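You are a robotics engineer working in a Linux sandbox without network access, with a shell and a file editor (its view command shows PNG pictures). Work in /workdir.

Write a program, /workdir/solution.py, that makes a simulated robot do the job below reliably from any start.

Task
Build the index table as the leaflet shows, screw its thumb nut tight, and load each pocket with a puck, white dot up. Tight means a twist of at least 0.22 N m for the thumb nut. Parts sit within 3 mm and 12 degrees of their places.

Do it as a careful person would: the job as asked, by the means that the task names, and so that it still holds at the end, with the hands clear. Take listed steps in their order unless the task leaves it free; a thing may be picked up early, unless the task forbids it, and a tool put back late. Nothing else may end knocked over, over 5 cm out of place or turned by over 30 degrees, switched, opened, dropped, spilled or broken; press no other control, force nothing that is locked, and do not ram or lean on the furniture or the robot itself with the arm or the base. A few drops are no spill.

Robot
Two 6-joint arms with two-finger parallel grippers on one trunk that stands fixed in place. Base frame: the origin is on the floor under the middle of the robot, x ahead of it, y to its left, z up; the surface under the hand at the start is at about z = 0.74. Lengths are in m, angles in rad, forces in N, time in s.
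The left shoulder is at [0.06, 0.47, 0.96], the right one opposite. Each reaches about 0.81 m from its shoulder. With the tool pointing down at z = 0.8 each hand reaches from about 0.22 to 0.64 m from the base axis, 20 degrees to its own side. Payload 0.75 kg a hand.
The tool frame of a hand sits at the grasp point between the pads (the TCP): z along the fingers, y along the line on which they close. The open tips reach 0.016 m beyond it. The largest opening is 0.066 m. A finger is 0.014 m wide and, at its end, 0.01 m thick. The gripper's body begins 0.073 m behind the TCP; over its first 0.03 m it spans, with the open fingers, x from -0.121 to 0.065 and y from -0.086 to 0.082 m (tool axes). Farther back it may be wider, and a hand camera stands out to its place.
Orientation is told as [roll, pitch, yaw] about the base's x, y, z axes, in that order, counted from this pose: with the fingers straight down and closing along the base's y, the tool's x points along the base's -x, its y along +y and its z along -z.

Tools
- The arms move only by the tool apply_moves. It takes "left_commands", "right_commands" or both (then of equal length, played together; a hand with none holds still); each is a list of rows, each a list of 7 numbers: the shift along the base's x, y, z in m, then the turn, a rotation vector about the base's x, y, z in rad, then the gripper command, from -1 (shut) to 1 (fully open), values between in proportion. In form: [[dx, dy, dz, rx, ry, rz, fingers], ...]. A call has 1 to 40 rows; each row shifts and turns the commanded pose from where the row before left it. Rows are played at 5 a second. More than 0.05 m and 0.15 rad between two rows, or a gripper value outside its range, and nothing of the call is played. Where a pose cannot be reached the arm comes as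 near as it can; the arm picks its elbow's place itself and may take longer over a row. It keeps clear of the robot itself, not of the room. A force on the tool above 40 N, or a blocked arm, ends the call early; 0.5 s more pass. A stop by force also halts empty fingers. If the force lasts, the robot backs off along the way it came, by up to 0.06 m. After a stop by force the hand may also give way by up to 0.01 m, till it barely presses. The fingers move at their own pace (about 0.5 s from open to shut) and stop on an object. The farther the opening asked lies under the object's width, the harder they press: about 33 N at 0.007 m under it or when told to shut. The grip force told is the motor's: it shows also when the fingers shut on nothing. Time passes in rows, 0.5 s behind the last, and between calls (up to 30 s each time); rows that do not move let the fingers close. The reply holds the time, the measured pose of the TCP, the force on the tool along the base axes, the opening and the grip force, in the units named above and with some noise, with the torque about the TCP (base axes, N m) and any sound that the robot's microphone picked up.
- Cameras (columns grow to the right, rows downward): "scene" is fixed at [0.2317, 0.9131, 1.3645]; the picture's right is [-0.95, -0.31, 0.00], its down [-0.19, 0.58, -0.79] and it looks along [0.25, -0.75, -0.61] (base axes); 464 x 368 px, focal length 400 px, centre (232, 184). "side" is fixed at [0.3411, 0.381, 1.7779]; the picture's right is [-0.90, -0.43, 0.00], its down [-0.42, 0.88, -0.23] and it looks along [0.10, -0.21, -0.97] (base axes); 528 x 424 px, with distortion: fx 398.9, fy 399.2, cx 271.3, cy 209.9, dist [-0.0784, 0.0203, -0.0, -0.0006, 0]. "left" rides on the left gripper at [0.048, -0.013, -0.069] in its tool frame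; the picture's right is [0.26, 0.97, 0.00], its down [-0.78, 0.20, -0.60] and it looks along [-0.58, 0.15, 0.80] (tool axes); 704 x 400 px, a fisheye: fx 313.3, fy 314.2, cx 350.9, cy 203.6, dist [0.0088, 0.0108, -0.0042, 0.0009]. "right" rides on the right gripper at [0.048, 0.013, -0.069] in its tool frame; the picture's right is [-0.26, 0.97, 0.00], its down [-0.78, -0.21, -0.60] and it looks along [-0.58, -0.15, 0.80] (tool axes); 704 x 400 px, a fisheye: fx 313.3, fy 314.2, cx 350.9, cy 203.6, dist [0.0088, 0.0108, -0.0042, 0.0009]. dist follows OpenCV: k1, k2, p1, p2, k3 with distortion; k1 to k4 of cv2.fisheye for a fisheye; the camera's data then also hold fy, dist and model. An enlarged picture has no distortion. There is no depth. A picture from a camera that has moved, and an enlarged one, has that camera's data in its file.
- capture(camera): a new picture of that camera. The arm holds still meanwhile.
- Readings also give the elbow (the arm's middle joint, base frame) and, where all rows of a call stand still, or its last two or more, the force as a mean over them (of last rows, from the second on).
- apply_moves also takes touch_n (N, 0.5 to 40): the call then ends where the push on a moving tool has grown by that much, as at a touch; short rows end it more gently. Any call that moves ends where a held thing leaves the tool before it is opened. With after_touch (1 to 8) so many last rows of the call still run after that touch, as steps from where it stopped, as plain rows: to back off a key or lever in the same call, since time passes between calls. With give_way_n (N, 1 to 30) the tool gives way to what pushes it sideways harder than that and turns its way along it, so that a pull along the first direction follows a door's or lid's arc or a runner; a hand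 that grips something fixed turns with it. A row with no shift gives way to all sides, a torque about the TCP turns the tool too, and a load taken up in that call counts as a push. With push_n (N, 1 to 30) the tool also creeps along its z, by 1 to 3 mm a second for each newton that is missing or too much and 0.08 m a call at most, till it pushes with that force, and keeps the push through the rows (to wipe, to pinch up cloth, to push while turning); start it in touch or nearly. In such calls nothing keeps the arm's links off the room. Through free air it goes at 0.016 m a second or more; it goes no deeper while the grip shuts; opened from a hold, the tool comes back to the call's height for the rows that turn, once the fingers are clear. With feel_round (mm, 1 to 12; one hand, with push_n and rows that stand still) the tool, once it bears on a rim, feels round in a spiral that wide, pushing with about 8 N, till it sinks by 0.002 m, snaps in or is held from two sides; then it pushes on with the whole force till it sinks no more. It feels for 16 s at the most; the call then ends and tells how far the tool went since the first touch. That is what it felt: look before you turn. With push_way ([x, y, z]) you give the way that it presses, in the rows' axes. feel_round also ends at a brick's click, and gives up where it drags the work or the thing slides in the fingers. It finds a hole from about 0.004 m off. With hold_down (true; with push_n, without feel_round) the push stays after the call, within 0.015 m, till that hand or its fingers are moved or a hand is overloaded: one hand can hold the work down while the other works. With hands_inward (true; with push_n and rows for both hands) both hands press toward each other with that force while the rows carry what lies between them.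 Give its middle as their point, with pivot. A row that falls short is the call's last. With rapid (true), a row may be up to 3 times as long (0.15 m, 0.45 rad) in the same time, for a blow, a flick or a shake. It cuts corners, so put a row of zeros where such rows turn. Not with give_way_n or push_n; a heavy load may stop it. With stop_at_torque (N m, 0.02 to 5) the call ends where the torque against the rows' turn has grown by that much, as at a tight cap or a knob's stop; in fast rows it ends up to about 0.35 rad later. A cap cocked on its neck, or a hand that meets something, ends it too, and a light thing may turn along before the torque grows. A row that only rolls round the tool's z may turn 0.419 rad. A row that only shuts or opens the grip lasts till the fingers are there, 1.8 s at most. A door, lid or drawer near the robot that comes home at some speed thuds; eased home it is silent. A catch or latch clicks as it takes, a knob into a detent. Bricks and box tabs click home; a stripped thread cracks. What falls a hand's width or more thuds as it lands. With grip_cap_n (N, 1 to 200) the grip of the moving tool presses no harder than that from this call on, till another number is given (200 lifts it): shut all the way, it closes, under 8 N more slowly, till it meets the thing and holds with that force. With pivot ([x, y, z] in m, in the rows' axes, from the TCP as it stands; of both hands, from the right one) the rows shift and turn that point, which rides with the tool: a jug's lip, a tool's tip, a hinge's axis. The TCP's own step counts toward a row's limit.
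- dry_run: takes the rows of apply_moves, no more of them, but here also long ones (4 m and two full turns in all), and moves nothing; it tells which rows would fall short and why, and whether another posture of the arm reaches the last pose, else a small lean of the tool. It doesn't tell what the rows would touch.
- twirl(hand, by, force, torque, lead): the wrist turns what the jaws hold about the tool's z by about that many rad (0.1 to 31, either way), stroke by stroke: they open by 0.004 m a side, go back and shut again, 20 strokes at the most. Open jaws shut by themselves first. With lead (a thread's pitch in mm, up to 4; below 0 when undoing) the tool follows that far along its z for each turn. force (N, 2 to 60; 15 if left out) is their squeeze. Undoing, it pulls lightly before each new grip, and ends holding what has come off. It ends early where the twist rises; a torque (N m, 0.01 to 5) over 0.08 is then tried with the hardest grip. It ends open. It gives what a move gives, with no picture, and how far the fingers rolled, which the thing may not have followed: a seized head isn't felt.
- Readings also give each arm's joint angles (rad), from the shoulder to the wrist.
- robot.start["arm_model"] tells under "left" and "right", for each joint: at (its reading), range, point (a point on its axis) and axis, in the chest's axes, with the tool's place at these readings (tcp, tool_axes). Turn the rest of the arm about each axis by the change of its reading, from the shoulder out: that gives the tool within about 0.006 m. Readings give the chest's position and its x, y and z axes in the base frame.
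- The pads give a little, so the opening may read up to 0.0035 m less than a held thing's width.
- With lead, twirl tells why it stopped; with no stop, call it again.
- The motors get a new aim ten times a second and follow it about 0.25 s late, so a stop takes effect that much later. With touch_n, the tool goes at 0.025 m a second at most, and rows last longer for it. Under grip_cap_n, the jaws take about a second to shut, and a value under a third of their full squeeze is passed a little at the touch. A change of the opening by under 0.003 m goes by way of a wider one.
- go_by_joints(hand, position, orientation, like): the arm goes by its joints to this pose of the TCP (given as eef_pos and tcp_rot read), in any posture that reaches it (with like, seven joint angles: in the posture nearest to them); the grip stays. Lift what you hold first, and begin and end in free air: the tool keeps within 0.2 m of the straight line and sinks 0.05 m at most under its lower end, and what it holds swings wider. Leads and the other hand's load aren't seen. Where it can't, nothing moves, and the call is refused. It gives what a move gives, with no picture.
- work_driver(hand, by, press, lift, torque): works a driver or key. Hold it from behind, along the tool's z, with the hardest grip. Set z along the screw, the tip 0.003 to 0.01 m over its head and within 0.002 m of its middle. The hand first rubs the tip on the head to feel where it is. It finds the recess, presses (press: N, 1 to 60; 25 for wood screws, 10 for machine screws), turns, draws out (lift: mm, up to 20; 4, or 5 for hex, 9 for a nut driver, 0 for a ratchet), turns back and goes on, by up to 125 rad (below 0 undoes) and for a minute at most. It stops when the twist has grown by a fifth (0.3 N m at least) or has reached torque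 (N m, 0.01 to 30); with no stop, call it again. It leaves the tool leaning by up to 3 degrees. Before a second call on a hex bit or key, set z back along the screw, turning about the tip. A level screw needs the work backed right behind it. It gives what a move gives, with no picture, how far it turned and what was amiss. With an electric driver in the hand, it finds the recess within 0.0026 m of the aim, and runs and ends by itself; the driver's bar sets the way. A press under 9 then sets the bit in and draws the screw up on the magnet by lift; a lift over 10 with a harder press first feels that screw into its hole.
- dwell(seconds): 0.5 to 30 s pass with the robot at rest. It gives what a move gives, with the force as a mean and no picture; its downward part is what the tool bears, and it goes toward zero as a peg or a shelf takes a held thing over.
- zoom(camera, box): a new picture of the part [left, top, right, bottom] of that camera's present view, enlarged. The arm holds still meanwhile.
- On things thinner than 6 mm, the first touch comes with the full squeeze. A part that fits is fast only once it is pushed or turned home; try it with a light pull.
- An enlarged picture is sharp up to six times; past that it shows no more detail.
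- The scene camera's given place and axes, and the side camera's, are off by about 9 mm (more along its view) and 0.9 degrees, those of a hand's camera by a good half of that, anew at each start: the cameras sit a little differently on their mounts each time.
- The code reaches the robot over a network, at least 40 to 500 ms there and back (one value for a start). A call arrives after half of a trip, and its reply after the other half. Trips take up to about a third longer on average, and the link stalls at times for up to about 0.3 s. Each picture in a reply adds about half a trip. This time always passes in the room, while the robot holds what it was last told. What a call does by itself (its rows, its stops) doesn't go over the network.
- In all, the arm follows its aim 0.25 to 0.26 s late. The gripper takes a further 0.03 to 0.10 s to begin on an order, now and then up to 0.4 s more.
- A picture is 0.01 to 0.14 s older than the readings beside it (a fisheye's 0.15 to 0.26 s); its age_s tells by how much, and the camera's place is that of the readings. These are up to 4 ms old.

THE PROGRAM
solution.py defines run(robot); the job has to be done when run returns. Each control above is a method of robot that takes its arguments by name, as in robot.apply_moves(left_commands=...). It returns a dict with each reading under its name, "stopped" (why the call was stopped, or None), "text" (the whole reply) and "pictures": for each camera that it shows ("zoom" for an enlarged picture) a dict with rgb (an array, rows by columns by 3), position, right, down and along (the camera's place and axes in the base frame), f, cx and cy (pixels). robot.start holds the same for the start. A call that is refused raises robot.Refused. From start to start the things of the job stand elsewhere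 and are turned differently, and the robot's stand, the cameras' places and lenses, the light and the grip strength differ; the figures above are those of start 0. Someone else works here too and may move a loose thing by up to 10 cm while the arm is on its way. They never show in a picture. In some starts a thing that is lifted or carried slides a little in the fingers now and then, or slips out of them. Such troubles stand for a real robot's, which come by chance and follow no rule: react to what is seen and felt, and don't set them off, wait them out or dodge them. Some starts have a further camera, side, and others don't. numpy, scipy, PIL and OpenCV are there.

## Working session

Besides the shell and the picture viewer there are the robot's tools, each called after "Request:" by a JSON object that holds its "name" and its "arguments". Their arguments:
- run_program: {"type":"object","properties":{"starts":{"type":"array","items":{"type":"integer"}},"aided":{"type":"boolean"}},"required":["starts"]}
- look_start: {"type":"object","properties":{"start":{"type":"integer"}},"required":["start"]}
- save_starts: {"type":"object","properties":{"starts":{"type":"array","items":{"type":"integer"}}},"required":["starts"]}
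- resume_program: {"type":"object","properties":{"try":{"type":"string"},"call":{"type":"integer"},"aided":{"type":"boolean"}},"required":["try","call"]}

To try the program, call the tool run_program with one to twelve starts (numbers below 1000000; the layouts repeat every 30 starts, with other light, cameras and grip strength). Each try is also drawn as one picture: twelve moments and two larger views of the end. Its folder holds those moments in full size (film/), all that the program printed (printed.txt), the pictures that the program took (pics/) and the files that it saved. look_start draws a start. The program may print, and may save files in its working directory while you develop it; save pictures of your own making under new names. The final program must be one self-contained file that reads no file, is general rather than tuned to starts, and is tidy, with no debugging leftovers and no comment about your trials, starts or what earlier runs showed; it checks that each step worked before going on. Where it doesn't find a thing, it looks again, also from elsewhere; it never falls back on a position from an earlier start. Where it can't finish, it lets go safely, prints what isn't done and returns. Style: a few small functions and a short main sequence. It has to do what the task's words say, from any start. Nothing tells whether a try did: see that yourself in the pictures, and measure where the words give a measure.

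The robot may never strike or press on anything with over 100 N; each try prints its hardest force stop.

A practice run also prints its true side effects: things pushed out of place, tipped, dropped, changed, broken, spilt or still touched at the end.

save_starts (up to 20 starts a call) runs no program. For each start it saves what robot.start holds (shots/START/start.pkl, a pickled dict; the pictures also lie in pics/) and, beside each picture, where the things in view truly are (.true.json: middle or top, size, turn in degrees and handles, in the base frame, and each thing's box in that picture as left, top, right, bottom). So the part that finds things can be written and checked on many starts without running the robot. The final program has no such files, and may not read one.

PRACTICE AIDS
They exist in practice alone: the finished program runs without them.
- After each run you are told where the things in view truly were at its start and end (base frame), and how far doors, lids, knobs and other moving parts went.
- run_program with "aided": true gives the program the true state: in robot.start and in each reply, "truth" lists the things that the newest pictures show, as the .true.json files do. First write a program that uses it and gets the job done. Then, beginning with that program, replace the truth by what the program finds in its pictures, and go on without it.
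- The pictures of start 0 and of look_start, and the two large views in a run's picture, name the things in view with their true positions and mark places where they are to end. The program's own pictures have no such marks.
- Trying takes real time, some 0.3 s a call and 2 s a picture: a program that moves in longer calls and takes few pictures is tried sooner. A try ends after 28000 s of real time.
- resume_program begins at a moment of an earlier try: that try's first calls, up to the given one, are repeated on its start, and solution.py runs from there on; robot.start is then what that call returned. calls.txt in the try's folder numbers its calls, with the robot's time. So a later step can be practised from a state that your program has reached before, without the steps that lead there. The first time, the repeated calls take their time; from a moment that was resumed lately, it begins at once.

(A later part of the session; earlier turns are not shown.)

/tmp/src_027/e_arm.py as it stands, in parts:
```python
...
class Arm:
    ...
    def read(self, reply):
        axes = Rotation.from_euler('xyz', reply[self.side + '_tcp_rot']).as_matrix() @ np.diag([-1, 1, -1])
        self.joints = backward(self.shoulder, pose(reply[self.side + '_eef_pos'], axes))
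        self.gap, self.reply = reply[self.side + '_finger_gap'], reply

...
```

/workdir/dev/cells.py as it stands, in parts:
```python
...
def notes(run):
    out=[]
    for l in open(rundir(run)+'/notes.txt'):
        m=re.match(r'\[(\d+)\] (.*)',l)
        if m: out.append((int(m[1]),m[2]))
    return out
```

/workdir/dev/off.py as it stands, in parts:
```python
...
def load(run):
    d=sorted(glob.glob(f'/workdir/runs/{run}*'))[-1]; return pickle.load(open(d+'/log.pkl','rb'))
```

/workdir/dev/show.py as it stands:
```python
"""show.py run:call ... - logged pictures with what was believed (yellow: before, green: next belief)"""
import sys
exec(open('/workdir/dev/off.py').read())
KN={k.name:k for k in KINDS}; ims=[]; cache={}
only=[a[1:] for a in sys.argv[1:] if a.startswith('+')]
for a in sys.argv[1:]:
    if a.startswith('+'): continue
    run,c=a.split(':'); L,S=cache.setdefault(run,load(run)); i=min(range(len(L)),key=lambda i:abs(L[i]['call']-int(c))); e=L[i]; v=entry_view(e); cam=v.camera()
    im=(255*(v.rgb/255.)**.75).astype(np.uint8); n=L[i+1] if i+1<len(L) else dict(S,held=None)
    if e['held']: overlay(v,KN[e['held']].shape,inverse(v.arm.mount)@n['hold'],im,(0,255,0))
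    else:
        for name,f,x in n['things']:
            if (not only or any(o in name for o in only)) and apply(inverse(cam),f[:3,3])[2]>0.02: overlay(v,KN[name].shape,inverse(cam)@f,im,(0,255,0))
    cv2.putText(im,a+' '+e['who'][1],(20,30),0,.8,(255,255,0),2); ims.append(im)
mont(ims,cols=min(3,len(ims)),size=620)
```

View /tmp/a.png

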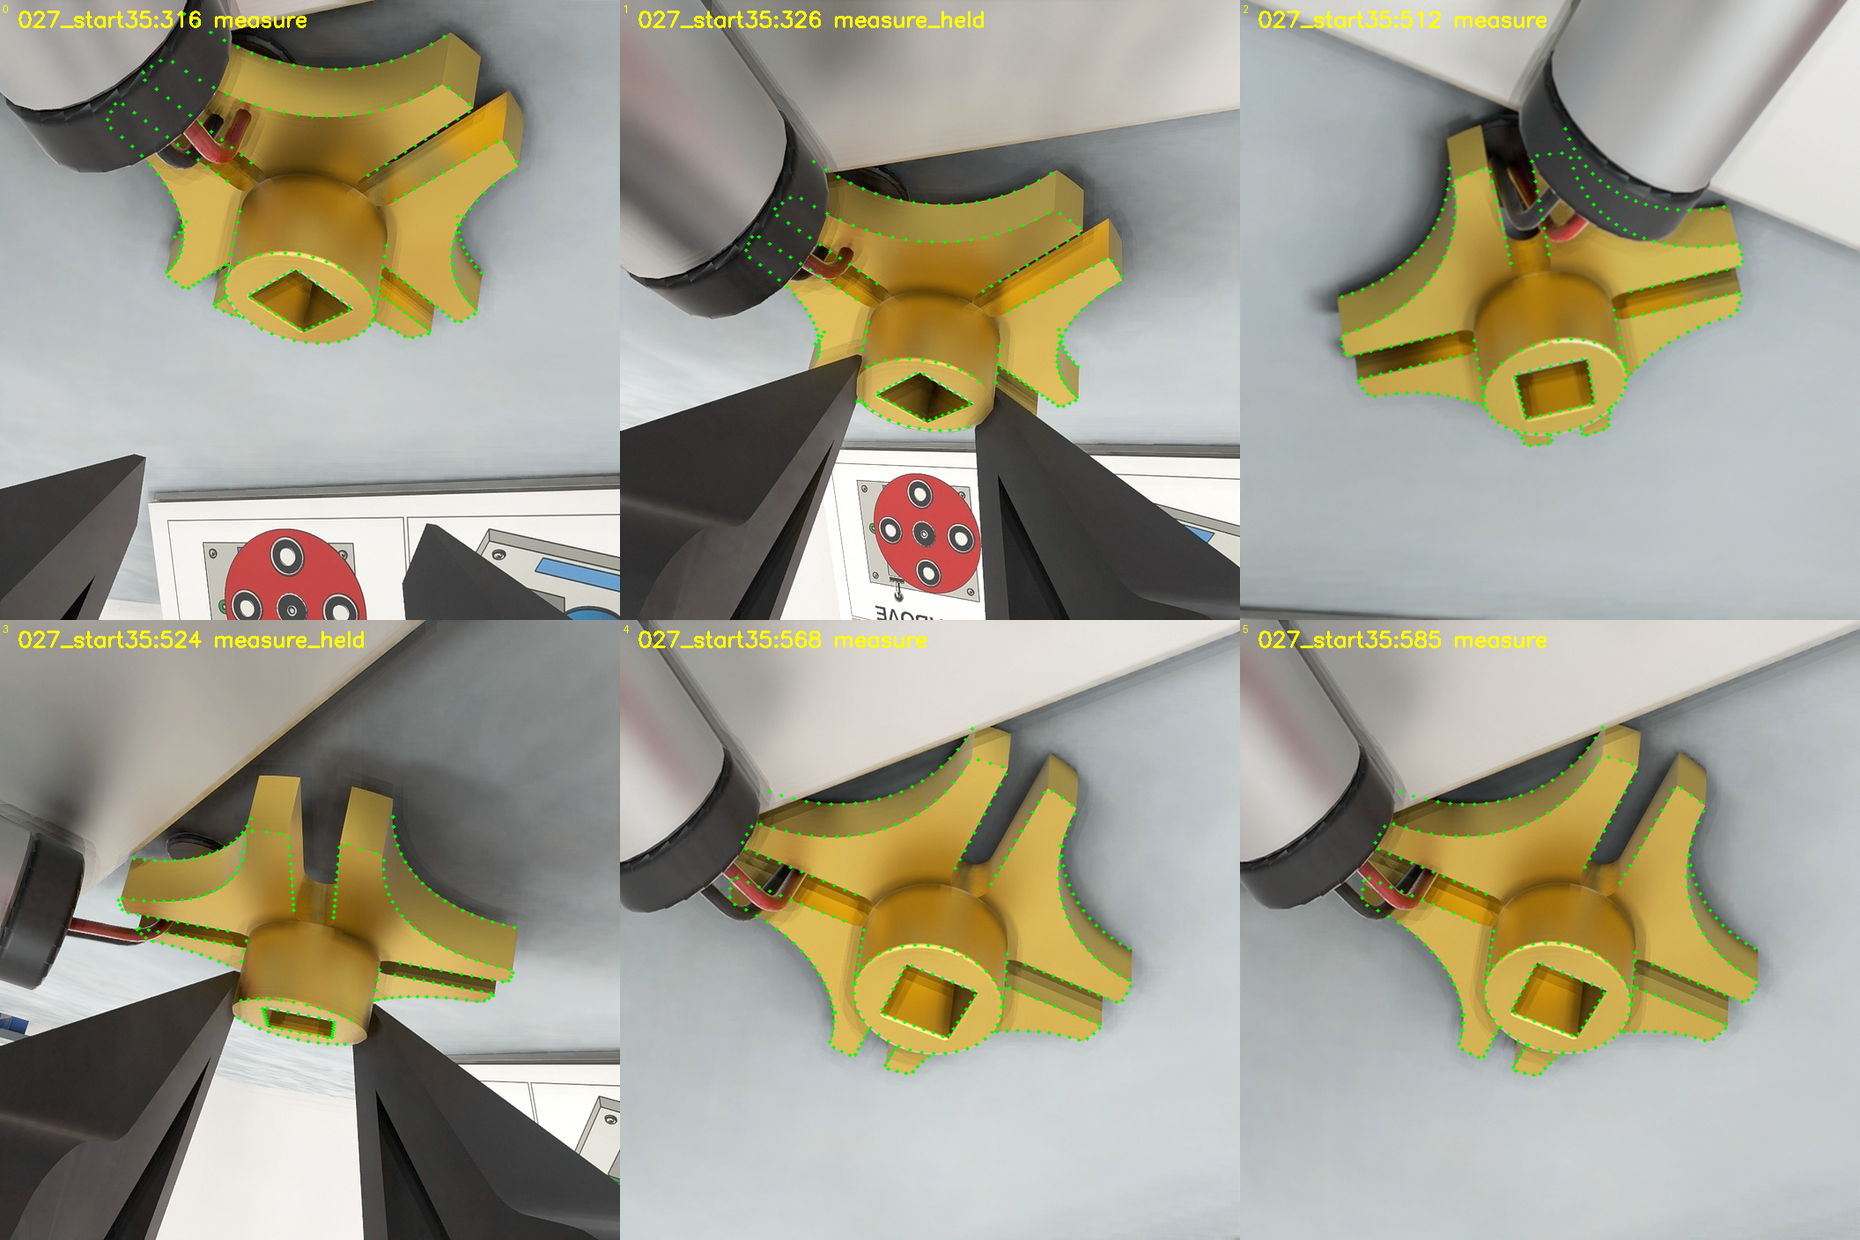

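```bash
cd /workdir && for s in 14 19; do echo "=== $s"; grep -v "inspect\|room " runs/027_start$s/notes.txt | cut -c1-190 | awk '/checkpoint ball bearing/{p=1} p' | head -60; done
```

```text
=== 14
[190] == checkpoint ball bearing real 957 s cpu 138 s sim 413 s
[190] plan spindle right cost 3.43 8.91 lean 0.85 [0.2803 0.0584 0.7400]
[194] measure spindle 0.67 [1.9 -2.4 -0.7 0.0 9.3 -34.8]
[198] pick spindle [0.9 -0.2 -0.5 -0.5 0.2 -0.9]
the spindle is not in the hand
the spindle is not in the hand
the spindle is not in the hand
the spindle is not in the hand
[213] board 0.18 [0.2262 -0.0029 0.7400] -1.5798547709164403
[217] board 0.36 [0.6294 -0.0717 0.7400] -1.6599702531007479
[222] board 0.11 [0.6708 0.6891 0.7400] 1.9582656145308748
[225] board 0.45 [0.6315 -0.0671 0.7400] -1.6486556875498484
[228] board 0.38 [0.2282 -0.0193 0.7399] -1.4985809657522262
[230] board 0.16 [0.7242 0.7023 0.7400] 0.7304979762028769
[234] board 0.32 [0.7833 0.6893 0.7400] 0.030964073159645045
[238] board 0.35 [0.7366 0.1491 0.7401] -1.129426338200696
[241] board 0.26 [0.7954 0.7018 0.7399] 0.1269594869024958
[244] board 0.29 [0.2478 0.5652 0.7401] -0.2676506509752074
[255] board 0.16 [0.2243 0.0745 0.7400] -1.5798467773385334
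[258] board 0.2 [0.2523 0.1837 0.7400] 1.3809465948455495
[261] board 0.33 [0.6307 -0.0729 0.7401] -1.6491000874745032
[265] board 0.21 [0.7355 -0.1017 0.7400] 2.773630921764194
[268] board 0.34 [0.2417 0.1283 0.7400] 1.2748550455412921
[272] board 0.28 [0.6612 0.1822 0.7399] -1.774584308234787
[275] board 0.4 [0.2232 -0.0451 0.7400] -1.4784030877042473
[278] board 0.4 [0.6306 -0.0665 0.7402] -1.6280752180849745
[280] board 0.2 [0.7593 0.7086 0.7400] 0.1952063121119565
[282] board 0.33 [0.2191 0.6739 0.7402] 1.617082436667625
[284] board 0.22 [0.7698 0.6983 0.7398] 0.04590756133274881
[288] board 0.29 [0.7063 -0.1008 0.7401] 2.802641526831672
[292] board 0.4 [0.2230 -0.0071 0.7400] -1.4891910197733558
[295] board 0.46 [0.6308 -0.0675 0.7401] -1.645727312725381
[298] board 0.17 [0.8168 0.6593 0.7400] -0.5345434065892581
[302] board 0.21 [0.2586 0.6390 0.7400] 1.3790095862592406
[305] board 0.35 [0.5922 0.7464 0.7400] 2.833561573872811
[308] board 0.23 [0.7692 0.6966 0.7401] 0.2485559522204649
[318] board 0.33 [0.7138 -0.0883 0.7400] 2.761791039089204
[321] board 0.19 [0.2618 -0.0341 0.7400] -1.322126146921824
[324] board 0.3 [0.2552 -0.0377 0.7401] -1.9654526598736373
[327] board 0.51 [0.6310 -0.0682 0.7401] -1.6455067019374603
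[327] plan spindle right cost 5.04 10.52 lean 0.85 [0.2803 0.0584 0.7400]
[331] measure spindle 0.21 [-8.0 -3.6 7.9 -6.5 -14.3 -16.5]
the spindle is no longer where it was
[337] board 0.18 [0.2262 0.0052 0.7400] -1.5781178215192224
[340] board 0.36 [0.6296 -0.0721 0.7398] -1.662486558715927
[344] board 0.14 [0.6716 0.6914 0.7399] 1.8995886551620897
[347] board 0.4 [0.6311 -0.0666 0.7400] -1.6277608050114125
[350] board 0.35 [0.2280 -0.0137 0.7399] -1.5030387170959152
[352] board 0.15 [0.7165 0.7044 0.7400] 0.9965440446153455
[355] board 0.32 [0.7850 0.6894 0.7399] 0.03187482960990025
[359] board 0.12 [0.2790 0.5847 0.7400] -1.279851298483229
[365] board 0.27 [0.2483 0.5786 0.7400] -0.2694386980941266
[375] board 0.16 [0.2241 0.0776 0.7400] -1.5803416730426167
[378] board 0.18 [0.2517 0.1281 0.7400] 1.3685118052410254
[382] board 0.34 [0.6300 -0.0722 0.7400] -1.6545579849788536
[386] board 0.2 [0.6942 -0.1174 0.7400] 2.9627035574583958
[390] board 0.32 [0.2425 0.1330 0.7400] 1.267047464510483
[393] board 0.55 [0.6307 -0.0681 0.7400] -1.6464142167209934
[393] plan spindle right cost 6.54 12.02 lean 0.85 [0.2803 0.0584 0.7400]
[396] measure spindle 0.22 [-9.5 -2.4 4.4 -1.4 -4.7 -20.1]
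=== 19
[97] == checkpoint ball bearing real 559 s cpu 85 s sim 235 s
[97] plan spindle right cost 3.26 3.26 lean 0.85 [0.5061 0.1187 0.7570]
[101] measure spindle 0.78 [-0.1 -2.5 -1.0 -8.9 -0.3 -15.9]
[104] pick spindle [-0.2 0.3 0.1 -1.9 5.9 -0.9]
[107] held spindle [0.80 0.80 0.80 0.80] [-0.4 -0.3 0.1 -1.0 8.6 -0.0] gap 0.0114
[108] !! stopped in row 9 (right hand): the held thing left the tool; the commanded pose is now the measured one None []
the right arm was stopped: stopped in row 9 (right hand): the held thing left the tool; the commanded pose is now the measured one
[114] board 0.43 [0.4711 -0.1948 0.7397] -2.01141379832349
[117] board 0.35 [0.4669 -0.1892 0.7400] -2.7993094368074805
[119] board 0.42 [0.4731 -0.1961 0.7399] -2.003349457914957
[121] board 0.31 [0.4714 -0.1962 0.7400] -2.7501740328285593
[124] board 0.44 [0.4713 -0.1946 0.7397] -2.011800066725846
[127] board 0.2 [0.2011 -0.0572 0.7400] -2.2211269651987715
[130] board 0.33 [0.2373 0.1103 0.7401] 1.3919434741103909
[133] board 0.19 [0.6283 -0.5462 0.7399] -1.6283161753139446
[138] board 0.2 [0.1838 0.5987 0.7400] 2.2609294762737155
[142] board 0.2 [0.2296 -0.0994 0.7399] -1.5573256603337184
[145] board 0.2 [0.2437 0.3296 0.7400] -1.7474511939068171
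[148] board 0.25 [0.7713 0.6075 0.7400] 0.05708462485812899
[151] board 0.33 [0.3130 -0.0755 0.7398] -0.4307703479487761
[154] board 0.19 [0.2415 0.6471 0.7401] 1.3409486900573042
[157] board 0.45 [0.4724 -0.1956 0.7395] -2.0081164521887045
[159] board 0.23 [0.2174 0.0814 0.7401] 1.5782298858488477
[161] board 0.34 [0.2761 -0.0755 0.7398] 0.20734895006564222
[164] board 0.25 [0.3379 0.3544 0.7396] -0.17289288870889277
[166] board 0.3 [0.2431 -0.1120 0.7400] -1.501110026124422
[168] board 0.29 [0.2362 -0.0838 0.7401] -1.4495533556532205
[171] board 0.32 [0.2305 0.6305 0.7400] 1.3423191240206251
[174] board 0.15 [0.6317 -0.5391 0.7400] -1.4826357587046726
[177] board 0.46 [0.4716 -0.1944 0.7396] -2.0120007709339207
[182] board 0.35 [0.2379 0.1035 0.7402] 1.3223231565584992
[185] board 0.15 [0.2699 0.0610 0.7400] 0.17873394570716547
[190] board 0.16 [0.2235 0.5017 0.7400] -1.5583706397848136
[194] board 0.19 [0.1859 0.5562 0.7399] 1.8035196282539654
[198] board 0.27 [0.7988 0.6088 0.7401] 0.05835215990542682
[202] board 0.18 [0.3236 0.4230 0.7400] 1.936347357490562
[207] board 0.29 [0.4043 0.1446 0.7401] 1.3485310699287327
[211] board 0.48 [0.4726 -0.1948 0.7394] -2.0129005037410277
[211] plan spindle right cost 4.76 4.76 lean 0.85 [0.5061 0.1187 0.7570]
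[214] measure spindle 0.13 [7.8 7.5 6.8 -16.8 14.3 241.7]
the spindle is no longer where it was
[220] board 0.23 [0.2115 -0.1105 0.7400] -1.9098802593860202
[223] board 0.49 [0.4711 -0.1938 0.7397] -2.0106371290483174
[225] board 0.44 [0.4727 -0.1954 0.7395] -2.010807784142362
[227] board 0.3 [0.2763 -0.0742 0.7400] -0.9944869267678986
[230] board 0.42 [0.4714 -0.1948 0.7397] -2.012190470435101
[233] board 0.2 [0.2007 -0.0563 0.7400] -2.22781288046311
[236] board 0.33 [0.2379 0.1080 0.7401] 1.3944631770144789
[239] board 0.19 [0.6254 -0.5177 0.7399] -1.670261196589893
[244] board 0.19 [0.1837 0.5991 0.7400] 2.2653282088626447
[247] board 0.24 [0.2272 0.0719 0.7399] 1.5814551778084096
[250] board 0.2 [0.2430 0.4296 0.7400] 1.4052858217861344
[254] board 0.27 [0.7703 0.6075 0.7400] 0.05692858045262516
[257] board 0.2 [0.2298 -0.1338 0.7400] -1.5593549691988584
[260] board 0.2 [0.2409 0.6453 0.7400] 1.3870487140366525
[263] board 0.46 [0.4730 -0.1959 0.7399] -2.0041256420626725
[263] plan spindle right cost 4.86 4.86 lean 0.85 [0.5061 0.1187 0.7570]
[266] measure spindle 0.27 [-5.1 -3.7 -8.2 -1.8 28.2 -1.5]
the spindle is no longer where it was
[272] board 0.23 [0.2111 -0.1126 0.7399] -1.8414051269975538
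```

```bash
cd /workdir && grep  "inspect\|board\|checkpoint\|NOT" runs/027_start11/notes.txt | cut -c1-120 | head -90
```

```text
[57] board 0.2 [0.2058 0.1855 0.7401] 1.56199805607082
[58] inspect drive crank 0.86 [0.6037 0.0907 0.7381] 0.0
[59] inspect geneva cross 0.9 [0.3993 0.0293 0.7388] 0.0
[60] inspect clamp washer 0.61 [0.5658 -0.0868 0.7397] 0.0
[61] inspect clamp washer 0.3 [0.3993 0.1808 0.7371] 0.66
[62] inspect clamp washer 0.39 [0.3987 0.2216 0.7370] 0.66
[63] inspect ball bearing 0.88 [0.4927 0.1064 0.7527] 0.0
[64] inspect thumb nut 0.68 [0.3672 -0.0710 0.7461] 0.0
[65] inspect work puck 0.8 [0.4916 0.3688 0.7414] 0.0
[66] inspect work puck 0.79 [0.6108 0.2540 0.7413] 0.0
[67] inspect spacer sleeve 0.55 [0.4960 -0.0746 0.7514] 0.01
[68] inspect thumb nut 0.33 [0.5019 0.1158 0.7248] 0.02
[72] board 0.18 [0.1175 0.1150 0.7401] 2.8729163349373605
[73] inspect clamp washer 0.77 [0.5645 -0.0873 0.7407] 0.0
[74] inspect spacer sleeve 0.87 [0.2441 -0.0976 0.7402] 0.0
[75] inspect thumb nut 0.8 [0.3682 -0.0723 0.7430] 0.0
[76] inspect spacer sleeve 0.48 [0.4947 -0.0765 0.7543] 0.0
[77] inspect work puck 0.05 [0.5189 0.1045 0.7522] 0.0
[78] inspect work puck 0.14 [0.4973 0.0591 0.7412] 0.0
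[82] board 0.23 [0.1732 0.1875 0.7400] 1.5625649463241
[83] inspect work puck 0.83 [0.3215 0.1612 0.7420] 0.0
[84] inspect thumb nut 0.35 [0.4950 0.0458 0.7443] 0.0
[85] inspect spacer sleeve 0.32 [0.4870 -0.0190 0.7492] 0.0
[86] inspect thumb nut 0.47 [0.4488 0.1122 0.7464] 0.49
[89] board 0.3 [0.4744 -0.1020 0.7400] -1.8151418736874827
[90] inspect spacer sleeve 0.31 [0.4949 -0.0100 0.7447] 0.01
[94] board 0.2 [0.1520 0.0151 0.7400] 2.3846997497919005
[95] inspect spacer sleeve 0.38 [0.4813 -0.1016 0.7575] 0.0
[100] board 0.31 [0.5292 0.7028 0.7400] 2.586794687306069
[101] inspect index disc 0.93 [0.5048 0.5422 0.7440] 0.01
[102] inspect work puck 0.78 [0.3111 0.2513 0.7402] 0.0
[106] board 0.25 [0.5878 0.6974 0.7400] 3.0851372871093172
[110] board 0.28 [0.1761 0.6046 0.7402] -1.5776297925683977
[114] board 0.25 [0.7233 0.6785 0.7400] -0.10887176435435919
[119] board 0.19 [0.2170 0.4782 0.7400] -1.2945157490977874
[128] board 0.7 [0.4953 -0.0757 0.7398] -1.6177991972544592
[128] == checkpoint surveyed real 840 s cpu 150 s sim 315 s
[150] == checkpoint room real 958 s cpu 175 s sim 389 s
[174] == checkpoint ball bearing real 1022 s cpu 180 s sim 433 s
[248] == checkpoint spindle real 1229 s cpu 187 s sim 589 s
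[259] inspect drive crank 0.87 [0.6191 0.1686 0.7398] 0.01
[293] == checkpoint drive crank real 1370 s cpu 202 s sim 679 s
[329] == checkpoint geneva cross real 1488 s cpu 209 s sim 745 s
[353] inspect spacer sleeve 0.82 [0.2444 -0.0975 0.7408] 0.0
[386] inspect spacer sleeve 0.83 [0.2441 -0.0977 0.7411] 0.0
[392] == checkpoint end real 1621 s cpu 223 s sim 864 s
```

```bash
cd /workdir && grep -v "inspect\|room " runs/027_start11/notes.txt | cut -c1-170 | awk '/checkpoint ball bearing/{p=1} p' | head -130;  python3 - <<'E'
import pickle,numpy as np
for s,a,b in ((14,196,204),(19,102,111)):
  R=pickle.load(open(f'/workdir/runs/027_start{s}/replies.pkl','rb'))
  for c,n,r,k in R:
    if a<=c<=b: print(s,c,n,r['time_s'],np.round(r['right_eef_pos'],4),r['right_contact_force'],r['right_finger_gap'],r['right_grip_force'],r['stopped'],len(k.get('right_commands',[])))
E
```

```text
[174] == checkpoint ball bearing real 1022 s cpu 180 s sim 433 s
[174] plan spindle left cost 3.66 3.66 lean 0.92 [0.4588 0.2105 0.7570]
[178] measure spindle 0.68 [2.2 0.9 -2.5 24.7 -2.3 5.4]
[182] pick spindle [0.6 -0.0 0.5 -3.4 2.1 2.4]
[186] held spindle [0.80 0.80 0.80 0.80] [0.2 1.0 0.2 8.9 -5.9 -0.0] gap 0.0113
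[190] held spindle [0.65 0.65 0.65 0.65] [-5.6 0.5 0.3 -3.7 120.6 0.1] gap 0.0113
[193]   lined up [0.3 -0.4 0.0 0.4 -6.0 4.4] -0.8
[194]   dip 0.0065 [0.7 -0.3 1.0 -11.5 10.9 1.6] [-1.40 0.20 2.70]
[195]   dip 0.0095 [0.6 -0.3 0.8 -28.5 27.7 8.4] [5.00 1.50 6.20]
[196]   rub [1.4 -0.3 0.6 -24.4 30.1 19.6] [-3.50 1.70 6.40]
[199] held spindle [0.68 0.68 0.68 0.68] [1.8 0.3 0.6 -4.7 -45.7 -0.1] gap 0.0113
[201]   lined up [-0.1 0.0 0.0 -4.3 0.6 3.4] -0.8
[202]   dip 0.0065 [-0.2 0.3 1.7 -3.4 5.0 1.7] [-4.40 1.00 2.00]
[203]   dip 0.0095 [-0.4 0.0 1.4 -13.0 15.3 9.8] [-7.50 1.90 2.20]
[204]   rub [-1.0 -0.1 1.3 -6.3 20.5 15.1] [1.10 0.60 3.40]
[205]   dip 0.0125 [-1.1 -0.5 1.3 -15.0 28.9 23.1] [0.20 0.80 4.20]
[206]   rub [-2.3 -1.8 1.4 -16.4 38.3 25.5] [4.50 -0.10 4.30]
[207]   dip 0.0155 [-2.7 -1.8 1.2 -30.3 54.6 37.1] [-0.40 1.10 7.10]
[208]   rub [-3.3 -2.7 1.0 -29.5 59.0 38.0] [4.40 0.20 6.60]
[211] held spindle [0.64 0.64 0.64 0.64] [-0.8 0.8 0.7 3.9 3.7 -0.0] gap 0.0113
[217]   lined up [-0.4 0.0 0.0 1.2 0.2 -1.2] 1.4
[218]   dip 0.0065 [1.2 1.1 1.5 -4.7 3.6 1.2] [-0.40 1.10 2.20]
[219]   dip 0.0095 [0.5 1.2 1.6 -16.9 13.6 6.9] [0.10 1.00 4.60]
[220]   rub [0.5 -0.0 1.6 -17.4 16.3 6.1] [-4.80 1.60 3.40]
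[221]   dip 0.0125 [-0.3 0.0 1.4 -31.5 33.4 13.7] [4.60 0.00 6.20]
[222]   rub [-0.5 -0.8 1.4 -31.2 34.0 14.9] [-5.60 1.20 4.80]
[223]   dip 0.0155 [-1.3 -0.9 1.0 -51.2 53.4 26.0] [10.10 -0.30 9.70]
[224]   rub [-0.9 -2.2 1.1 -47.5 55.2 25.8] [4.50 0.80 9.30]
[227] held spindle [0.70 0.70 0.70 0.70] [0.3 0.7 0.3 1.9 -5.3 -0.2] gap 0.0113
[228]   lined up [0.3 -0.3 0.0 2.4 2.0 -3.1] -0.5
[229]   dip 0.0065 [-0.5 1.9 1.6 -5.2 -4.9 3.7] [-6.00 2.90 1.70]
[230]   dip 0.0095 [-0.4 1.7 1.5 -14.2 5.9 1.7] [3.70 0.10 6.10]
[231]   rub [1.1 3.4 -2.6 -1.5 -0.7 11.5] [-4.20 1.90 -0.70]
[232]   dip 0.0125 [1.1 3.2 -7.7 -0.4 0.2 12.4] [0.90 -0.10 0.80]
[233]   sink 1.5 [1.8 2.5 3.7 2.5 -0.6 6.8] [1.80 1.40 2.40]
[234]   sink 3 [1.8 2.2 1.5 3.4 -2.9 4.7] [0.40 1.50 5.90]
[236]   sink 4.5 [0.9 1.2 1.4 3.4 0.1 1.2] [0.60 1.20 8.20]
[242] measure spindle 0.46 [2.4 3.8 0.4 28.0 -14.9 30.1]
the spindle is not seen where it was put
[248] measure spindle 0.77 [0.4 -0.4 0.8 4.4 -5.8 -0.5]
[248] == checkpoint spindle real 1229 s cpu 187 s sim 589 s
[248] plan drive crank left cost 4.08 4.08 lean 0.6 [0.4584 0.1605 0.7800]
[252] measure drive crank 0 [0.0 0.0 -4.0 0.3 -0.2 -100.0]
the drive crank is no longer where it was
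[259] plan drive crank left cost 2.68 2.68 lean 0.4 [0.4584 0.1605 0.7800]
[263] measure drive crank 0.86 [0.0 0.2 -0.2 1.0 -5.2 4.1]
[275] pick drive crank [-1.8 1.3 -0.9 7.1 7.2 4.8]
[279] held drive crank [0.78 0.78 0.78 0.78] [-0.7 0.6 -0.3 3.9 -2.3 -4.6] gap 0.0194
[283] held drive crank [0.77 0.77 0.77 0.77] [-0.2 0.6 -0.0 4.2 4.7 1.4] gap 0.0194
[286]   lined up [-0.4 0.4 0.0 -2.5 6.4 -4.8] 2.5
[287]   dip 0.0065 [-0.6 0.8 -6.4 7.5 1.6 5.0] [-1.00 -0.40 -0.30]
[288]   sink 1.5 [0.0 0.9 -1.2 7.0 3.7 -2.3] [-0.90 1.80 4.90]
[293] measure drive crank 0.84 [-0.0 -0.2 -0.9 3.3 -7.4 -9.5]
[293] == checkpoint drive crank real 1370 s cpu 202 s sim 679 s
[293] plan geneva cross left cost 0.7 0.7 lean 0.0 [0.4588 0.2105 0.7850]
[297] measure geneva cross 0.92 [1.3 -1.8 -1.1 12.5 0.0 0.8]
[302] pick geneva cross [-0.5 1.1 -0.1 9.5 -5.7 -1.8]
[306] held geneva cross [0.84 0.84 0.84 0.84] [0.1 0.7 0.1 10.6 7.0 -1.8] gap 0.0236
[310] held geneva cross [0.88 0.88 0.88 0.88] [-0.0 0.5 -3.2 2.0 -2.5 0.2] gap 0.0236
[312]   lined up [-0.4 0.8 0.0 14.0 2.4 -1.3] -1.9
[313]   dip 0.0065 [-1.8 1.5 -5.4 0.3 11.1 1.1] [0.50 -0.20 -2.50]
[316] held geneva cross [0.88 0.88 0.88 0.88] [0.0 0.5 -0.0 1.3 0.2 -0.3] gap 0.0236
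[319]   lined up [0.1 0.5 0.0 7.6 1.7 0.7] -1.1
[320]   dip 0.0065 [-2.3 1.1 -1.0 -2.3 7.4 -1.1] [-0.90 0.90 -2.20]
[321]   dip 0.0095 [-3.3 1.9 -2.9 5.1 15.8 -1.6] [-2.00 1.00 -0.50]
[322]   dip 0.0125 [-4.1 2.8 -6.5 10.5 23.6 -1.8] [-1.90 1.50 -2.40]
[323]   sink 1.5 [-1.1 0.9 2.2 1.6 -0.2 3.0] [-3.30 2.00 -2.90]
[324]   sink 3 [-0.7 1.0 0.2 2.2 1.6 3.0] [0.30 0.40 0.30]
[329] measure geneva cross 0.78 [-0.3 -0.4 -0.5 9.6 2.9 9.6]
[329] == checkpoint geneva cross real 1488 s cpu 209 s sim 745 s
[329] plan spacer sleeve left cost 0.5 0.5 lean 0.1 [0.4588 0.2105 0.8070]
[333] measure spacer sleeve 0.74 [3.2 -1.3 -3.3 9.2 -2.3 0.5]
[346] pick spacer sleeve [-1.5 1.0 -5.8 1.2 2.4 -0.7]
the hand does not get down to the spacer sleeve
[353] plan spacer sleeve left cost 0.58 0.58 lean 0.1 [0.4588 0.2105 0.8070]
[358] measure spacer sleeve 0.8 [2.7 -1.4 -3.5 5.3 -3.2 0.2]
[380] pick spacer sleeve [0.4 -47.3 -2.3 -175.3 -5.2 -222.2]
the hand does not get down to the spacer sleeve
[386] plan spacer sleeve left cost 0.59 0.59 lean 0.1 [0.4588 0.2105 0.8070]
[391] measure spacer sleeve 0.74 [2.7 0.1 -1.7 -3.7 -0.9 0.1]
Traceback (most recent call last):
  File "<string>", line 53, in session
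  File "<string>", line 67, in body
  File "/workdir/src/z_main.py", line 54, in build
    fit(cell, steps[0], seats[steps[0]])
    ~~~^^^^^^^^^^^^^^^^^^^^^^^^^^^^^^^^^
  File "/workdir/src/k_handling.py", line 320, in fit
    move_thing(cell, thing, leg)
    ~~~~~~~~~~^^^^^^^^^^^^^^^^^^
  File "/workdir/src/k_handling.py", line 258, in move_thing
    pick_up(cell, leg.arm, thing, leg.hand)
    ~~~~~~~^^^^^^^^^^^^^^^^^^^^^^^^^^^^^^^^
  File "/workdir/src/k_handling.py", line 106, in pick_up
    descend(arm, thing.kind, thing.frame @ hand)
    ~~~~~~~^^^^^^^^^^^^^^^^^^^^^^^^^^^^^^^^^^^^^
  File "/workdir/src/k_handling.py", line 84, in descend
    arm.settle(hover(tool, 0.4), 0.0015, 0.003)
    ~~~~~~~~~~^^^^^^^^^^^^^^^^^^^^^^^^^^^^^^^^^
  File "/workdir/src/e_arm.py", line 156, in settle
    self.drive([self.joints + step / 2, self.joints + step])
    ~~~~~~~~~~^^^^^^^^^^^^^^^^^^^^^^^^^^^^^^^^^^^^^^^^^^^^^^
  File "/workdir/src/e_arm.py", line 91, in drive
    self.play(aims + [last + self.lag(last) + push] * rest, **options)
    ~~~~~~~~~^^^^^^^^^^^^^^^^^^^^^^^^^^^^^^^^^^^^^^^^^^^^^^^^^^^^^^^^^
  File "/workdir/src/e_arm.py", line 75, in play
    self.read(self.robot.apply_moves(**{self.side + '_commands': rows[first:first + 40]}, **options))
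              ~~~~~~~~~~~~~~~~~~~~~~^^^^^^^^^^^^^^^^^^^^^^^^^^^^^^^^^^^^^^^^^^^^^^^^^^^^^^^^^^^^^^^^
  File "<string>", line 20, in call
Refused: row 1 steps farther than a row can; nothing moved

[392] == checkpoint end real 1621 s cpu 223 s sim 864 s
14 196 apply_moves 435.3 [ 0.6123 -0.0515  0.8562] [1.4, 1.3, -0.6] 0.024 0.0 None 5
14 197 apply_moves 436.9 [ 0.6133 -0.0521  0.859 ] [5.7, 7.1, -1.1] 0.024 0.1 None 5
14 198 apply_moves 438.9 [ 0.6206 -0.0529  0.8422] [5.3, 6.6, -0.7] 0.024 0.0 None 7
14 199 apply_moves 440.1 [ 0.6206 -0.0529  0.8415] [3.7, 3.3, 0.3] 0.0113 33.7 None 2
14 200 apply_moves 442.1 [ 0.62   -0.0545  0.8659] [12.1, 12.6, 0.3] 0.0066 33.0 None 7
14 201 apply_moves 444.8 [ 0.6186 -0.0522  0.8858] [-2.6, -2.7, 0.8] 0.0066 32.8 None 9
14 202 apply_moves 446.9 [ 0.621  -0.0511  0.8855] [-4.8, -5.1, 7.1] 0.0066 33.5 None 7
14 203 apply_moves 450.6 [ 0.6255 -0.0566  0.8866] [4.7, 2.8, 9.3] 0.0065 32.9 None 14
14 204 apply_moves 452.8 [ 0.6248 -0.0562  0.8862] [1.1, 1.1, 15.3] 0.0065 32.8 None 7
19 102 apply_moves 252.1 [ 0.457  -0.1896  0.8601] [0.8, 1.2, -0.4] 0.0239 0.1 None 5
19 103 apply_moves 254.1 [ 0.4657 -0.1943  0.8419] [1.9, 1.0, 0.1] 0.0239 0.2 None 7
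19 104 apply_moves 255.7 [ 0.4667 -0.1939  0.8429] [0.4, 0.9, 0.1] 0.0239 0.1 None 5
19 105 apply_moves 256.9 [ 0.4668 -0.194   0.843 ] [0.7, 0.9, 0.4] 0.0114 33.1 None 2
19 106 apply_moves 258.9 [ 0.4655 -0.1954  0.8746] [1.3, 1.0, -3.0] 0.0114 32.7 None 7
19 108 apply_moves 262.1 [ 0.4714 -0.1464  0.9255] [4.5, 7.1, -1.6] 0.0003 25.1 stopped in row 9 (right hand): the held thing left the tool; the commanded pose is now the measured one 26
19 109 apply_moves 263.4 [ 0.4717 -0.1486  0.9264] [3.3, 5.1, -1.2] 0.0241 0.0 None 2
19 110 apply_moves 265.0 [ 0.4708 -0.1534  0.9498] [-0.7, -0.6, -1.4] 0.0241 0.0 None 5
19 111 apply_moves 269.2 [ 0.4093 -0.1165  1.0133] [-0.4, 1.0, -0.3] 0.0241 0.1 None 16
```

```bash
cd /workdir && python3 dev/show.py +spindle 027_start14:194 027_start14:331 027_start19:101 027_start19:107 027_start19:214 027_start19:211; grep -h "spindle" runs/027_start1[0235678]/notes.txt | grep "plan\|held" | cut -c1-150
```

```text
[104] plan spindle right cost 3.61 3.61 lean 0.92 [0.4554 0.1648 0.7570]
[113] held spindle [0.78 0.79 0.78 0.66] [-0.7 -0.5 -0.3 -3.6 -9.9 0.0] gap 0.0112
[116] held spindle [0.85 0.85 0.78 0.85] [-1.0 -0.3 -0.6 -2.7 3.4 -0.0] gap 0.0112
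[131] held spindle [0.85 0.85 0.85 0.85] [0.4 0.0 -0.0 1.0 -4.2 -0.1] gap 0.0112
[118] plan spindle right cost 0.22 5.69 lean 0.0 [0.2852 0.0047 0.7400]
[130] held spindle [0.71 0.71 0.71 0.70] [-0.4 -0.0 0.2 1.7 -6.8 0.0] gap 0.0115
[132] held spindle [0.74 0.74 0.74 0.64] [0.3 -0.1 0.2 0.5 -4.3 0.0] gap 0.0115
[138] plan spindle left cost 0.08 0.08 lean 0.0 [0.4558 0.2164 0.7570]
[152] held spindle [0.72 0.72 0.72 0.55] [-0.1 0.5 0.6 -0.3 -8.3 -0.1] gap 0.0114
[156] held spindle [0.70 0.70 0.70 0.56] [-0.8 0.1 0.3 -3.6 5.3 0.1] gap 0.0114
[167] plan spindle right cost 3.54 3.54 lean 0.92 [0.4502 0.1658 0.7570]
[179] held spindle [0.71 0.71 0.71 0.71] [0.6 0.6 0.2 4.9 -16.7 -0.2] gap 0.0115
[182] held spindle [0.81 0.81 0.81 0.81] [-1.0 0.4 -0.5 5.2 10.8 -0.1] gap 0.0115
[128] plan spindle right cost 3.2 3.2 lean 0.85 [0.5017 0.1200 0.7570]
[142] held spindle [0.80 0.80 0.79 0.80] [-1.0 0.1 -0.3 -3.7 22.9 -0.1] gap 0.0112
[145] held spindle [0.77 0.66 0.77 0.77] [-0.0 0.1 -0.1 -1.7 -0.2 -0.1] gap 0.0112
[158] held spindle [0.77 0.77 0.67 0.71] [-0.1 0.1 -0.0 -0.8 -0.6 -0.1] gap 0.0112
[160] plan spindle right cost 2.28 2.28 lean 0.6 [0.5064 0.0624 0.7570]
[175] held spindle [0.69 0.70 0.70 0.70] [-0.3 0.0 0.8 3.5 36.9 -0.1] gap 0.0114
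[178] held spindle [0.80 0.74 0.79 0.80] [0.1 0.1 0.1 3.7 -26.1 -0.0] gap 0.0114
[120] plan spindle right cost 1.09 1.09 lean 0.3 [0.4568 0.0143 0.7570]
[130] held spindle [0.66 0.66 0.66 0.66] [1.4 -0.7 0.3 -1.5 -10.9 -0.0] gap 0.0113
[133] held spindle [0.82 0.82 0.82 0.82] [-1.9 -0.1 0.1 3.7 14.2 -0.1] gap 0.0113
[183] plan spindle right cost 2.55 2.55 lean 0.7 [0.4466 0.1132 0.7570]
[194] held spindle [0.68 0.67 0.68 0.67] [-1.1 -0.4 1.3 -6.7 16.1 -0.1] gap 0.0115
[198] held spindle [0.68 0.68 0.68 0.68] [0.1 -0.5 -0.1 -8.4 1.1 -0.2] gap 0.0115
```

View /tmp/a.png

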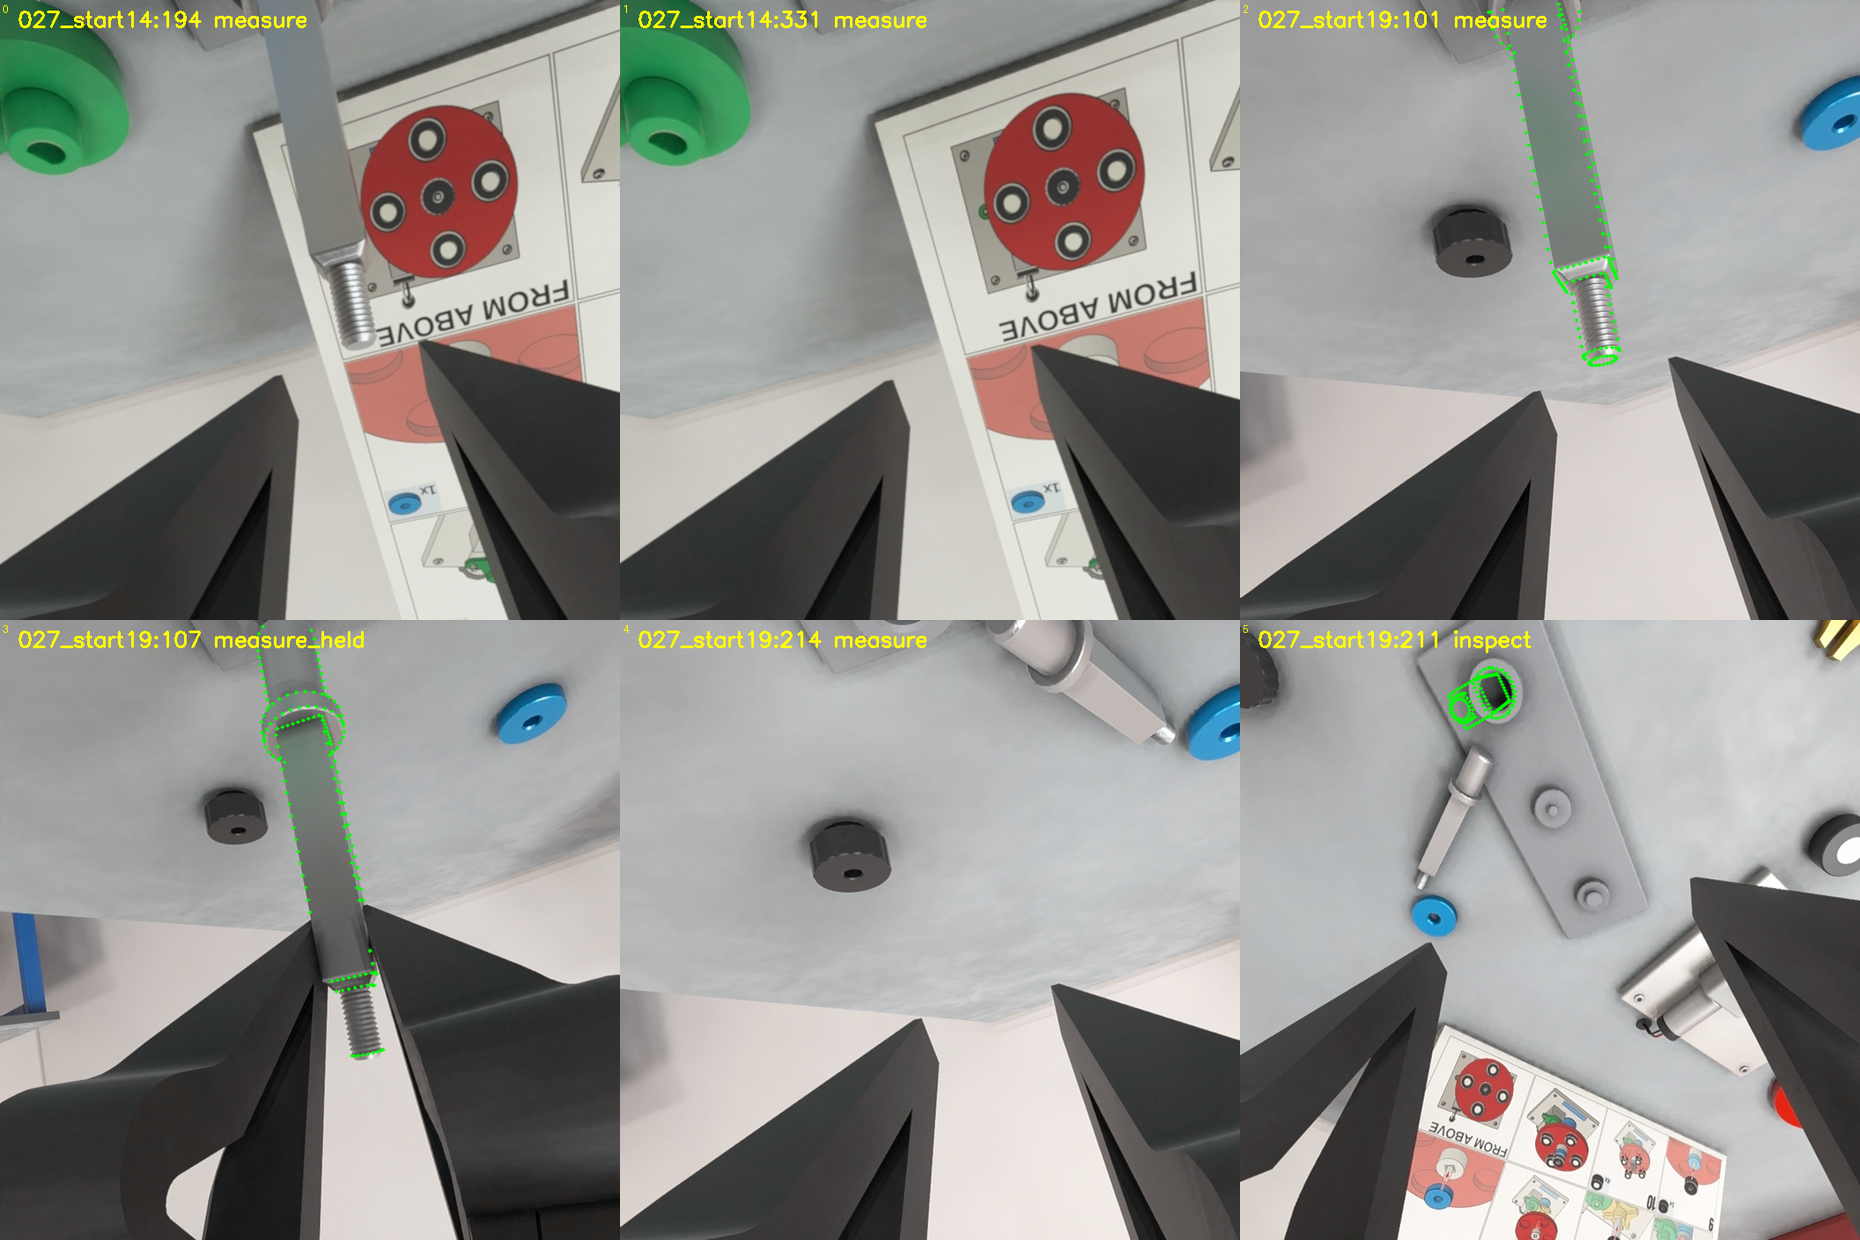

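```bash
cd /workdir && cat > dev/events.py <<'E'
import sys,glob,re
for d in sorted(sum([glob.glob(f'/workdir/runs/{r}*') for r in sys.argv[1:]],[])):
    try: L=open(d+'/notes.txt').read().split('\n')
    except: continue
    out=[];n=0
    for l in L:
        if '] pick ' in l: n+=1
        m=re.match(r'\[(\d+)\] held ([a-z ]+) \[(.*?)\] \[(.*?)\] gap (.*)',l)
        if m:
            v=list(map(float,m[4].split()))
            if abs(v[2])>2 or abs(v[4])>60 or abs(v[0])>3.5: out.append(f'#{n}@{m[1]} {m[2].split()[-1]} x{v[0]} z{v[2]} t{v[4]}')
        elif l and not l.startswith('[') and not l.startswith(' ') and 'FINISHED' not in l: out.append(f'#{n} <{l[:75]}>')
    o=[]
    for x in out:
        if not o or o[-1]!=x: o.append(x)
    print(d.split('/')[-1],n,'picks;',' | '.join(o[:14]),L[-3][:20])
E
python3 dev/events.py 025 027
```

```text
025_start0 9 picks; #9@322 washer x-3.5 z1.4 t100.6 | #9@335 washer x-5.8 z-11.4 t59.0 | #9 <the clamp washer is not seen in the hand> | #9 <the clamp washer has turned in the hand> | #9 <NOT DONE no clamp washer was found ['clamp washer', 'thumb nut', 'work puck> FINISHED False
025_start1 10 picks; #1 <the spindle is no longer where it was> | #10 <the work puck is not seen in the hand> | #10 <Traceback (most recent call last):> | #10 <<run_path>.Trouble: the work puck is not seen in the hand> | #10 <During handling of the above exception, another exception occurred:> | #10 <Traceback (most recent call last):> | #10 <RuntimeError: dev time limit> 
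025_start2 10 picks; #10 <Traceback (most recent call last):> | #10 <RuntimeError: dev time limit> 
025_start3 0 picks; #0 <NOT DONE a place cannot be looked at ['ball bearing', 'spindle', 'drive cra> FINISHED False
025_start4 14 picks; #4 <the spacer sleeve is no longer where it was> | #5@295 sleeve x0.8 z-6.5 t-59.4 | #6@331 disc x-0.3 z-5.9 t10.4 | #9@413 nut x0.5 z-3.1 t13.5 | #14 <Traceback (most recent call last):> | #14 <RuntimeError: dev time limit> 
025_start5 2 picks; #2 <NOT DONE there is no grip for the ball bearing ['ball bearing', 'spindle', > FINISHED False
025_start7 13 picks;  FINISHED True
025_start9 3 picks; #1@128 puck x-0.5 z-3.0 t9.7 | #3 <no clear way for the left arm> | #3 <Traceback (most recent call last):> | #3 <<run_path>.Trouble: no clear way for the left arm> | #3 <During handling of the above exception, another exception occurred:> | #3 <Traceback (most recent call last):> | #3 <cv2.error: OpenCV(4.12.0) /io/opencv/modules/imgproc/src/imgwarp.cpp:1703: > 
027_start10 14 picks;  FINISHED True
027_start11 7 picks; #3@190 spindle x-5.6 z0.3 t120.6 | #3 <the spindle is not seen where it was put> | #3 <the drive crank is no longer where it was> | #5@310 cross x-0.0 z-3.2 t-2.5 | #6 <the hand does not get down to the spacer sleeve> | #7 <the hand does not get down to the spacer sleeve> | #7 <Traceback (most recent call last):> | #7 <Refused: row 1 steps farther than a row can; nothing moved> 
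027_start12 16 picks;  FINISHED True
027_start13 16 picks; #14@568 puck x-0.2 z-4.4 t-22.5 FINISHED True
027_start14 4 picks; #2 <the work puck is no longer where it was> | #4 <the spindle is not in the hand> | #4 <the spindle is no longer where it was> | #4 <NOT DONE the spindle is not fitted ['spindle', 'drive crank', 'geneva cross> FINISHED False
027_start15 15 picks; #0 <the work puck is no longer where it was> FINISHED True
027_start16 16 picks; #0 <the ball bearing is no longer where it was> FINISHED True
027_start17 14 picks; #6 <the index disc was not gripped> FINISHED True
027_start18 18 picks; #1 <the right arm was stopped: stopped in row 7 (right hand): the held thing le> | #12@427 nut x0.2 z-3.1 t-59.9 | #12 <the nut has missed its thread> FINISHED True
027_start19 2 picks; #2 <the right arm was stopped: stopped in row 9 (right hand): the held thing le> | #2 <the spindle is no longer where it was> | #2 <NOT DONE the spindle is not fitted ['spindle', 'drive crank', 'geneva cross> FINISHED False
027_start35 7 picks; #1@326 cross x5.0 z-0.5 t-242.9 | #1 <the geneva cross has turned in the hand> | #1 <the left arm was stopped: stopped in row 4 (left hand): the force on the to> | #1 <the left arm was stopped: stopped in row 5 (left hand): the held thing left> | #7@524 cross x1.9 z0.0 t-83.6 | #7 <the left arm was stopped: stopped in row 3 (left hand): the force on the to> | #7 <the left arm was stopped: stopped in row 5 (left hand): the held thing left> | #7 <NOT DONE the geneva cross is not fitted ['geneva cross', 'spacer sleeve', '> FINISHED False
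027_start8 0 picks; #0 <Traceback (most recent call last):> | #0 <ZeroDivisionError: division by zero> 
```

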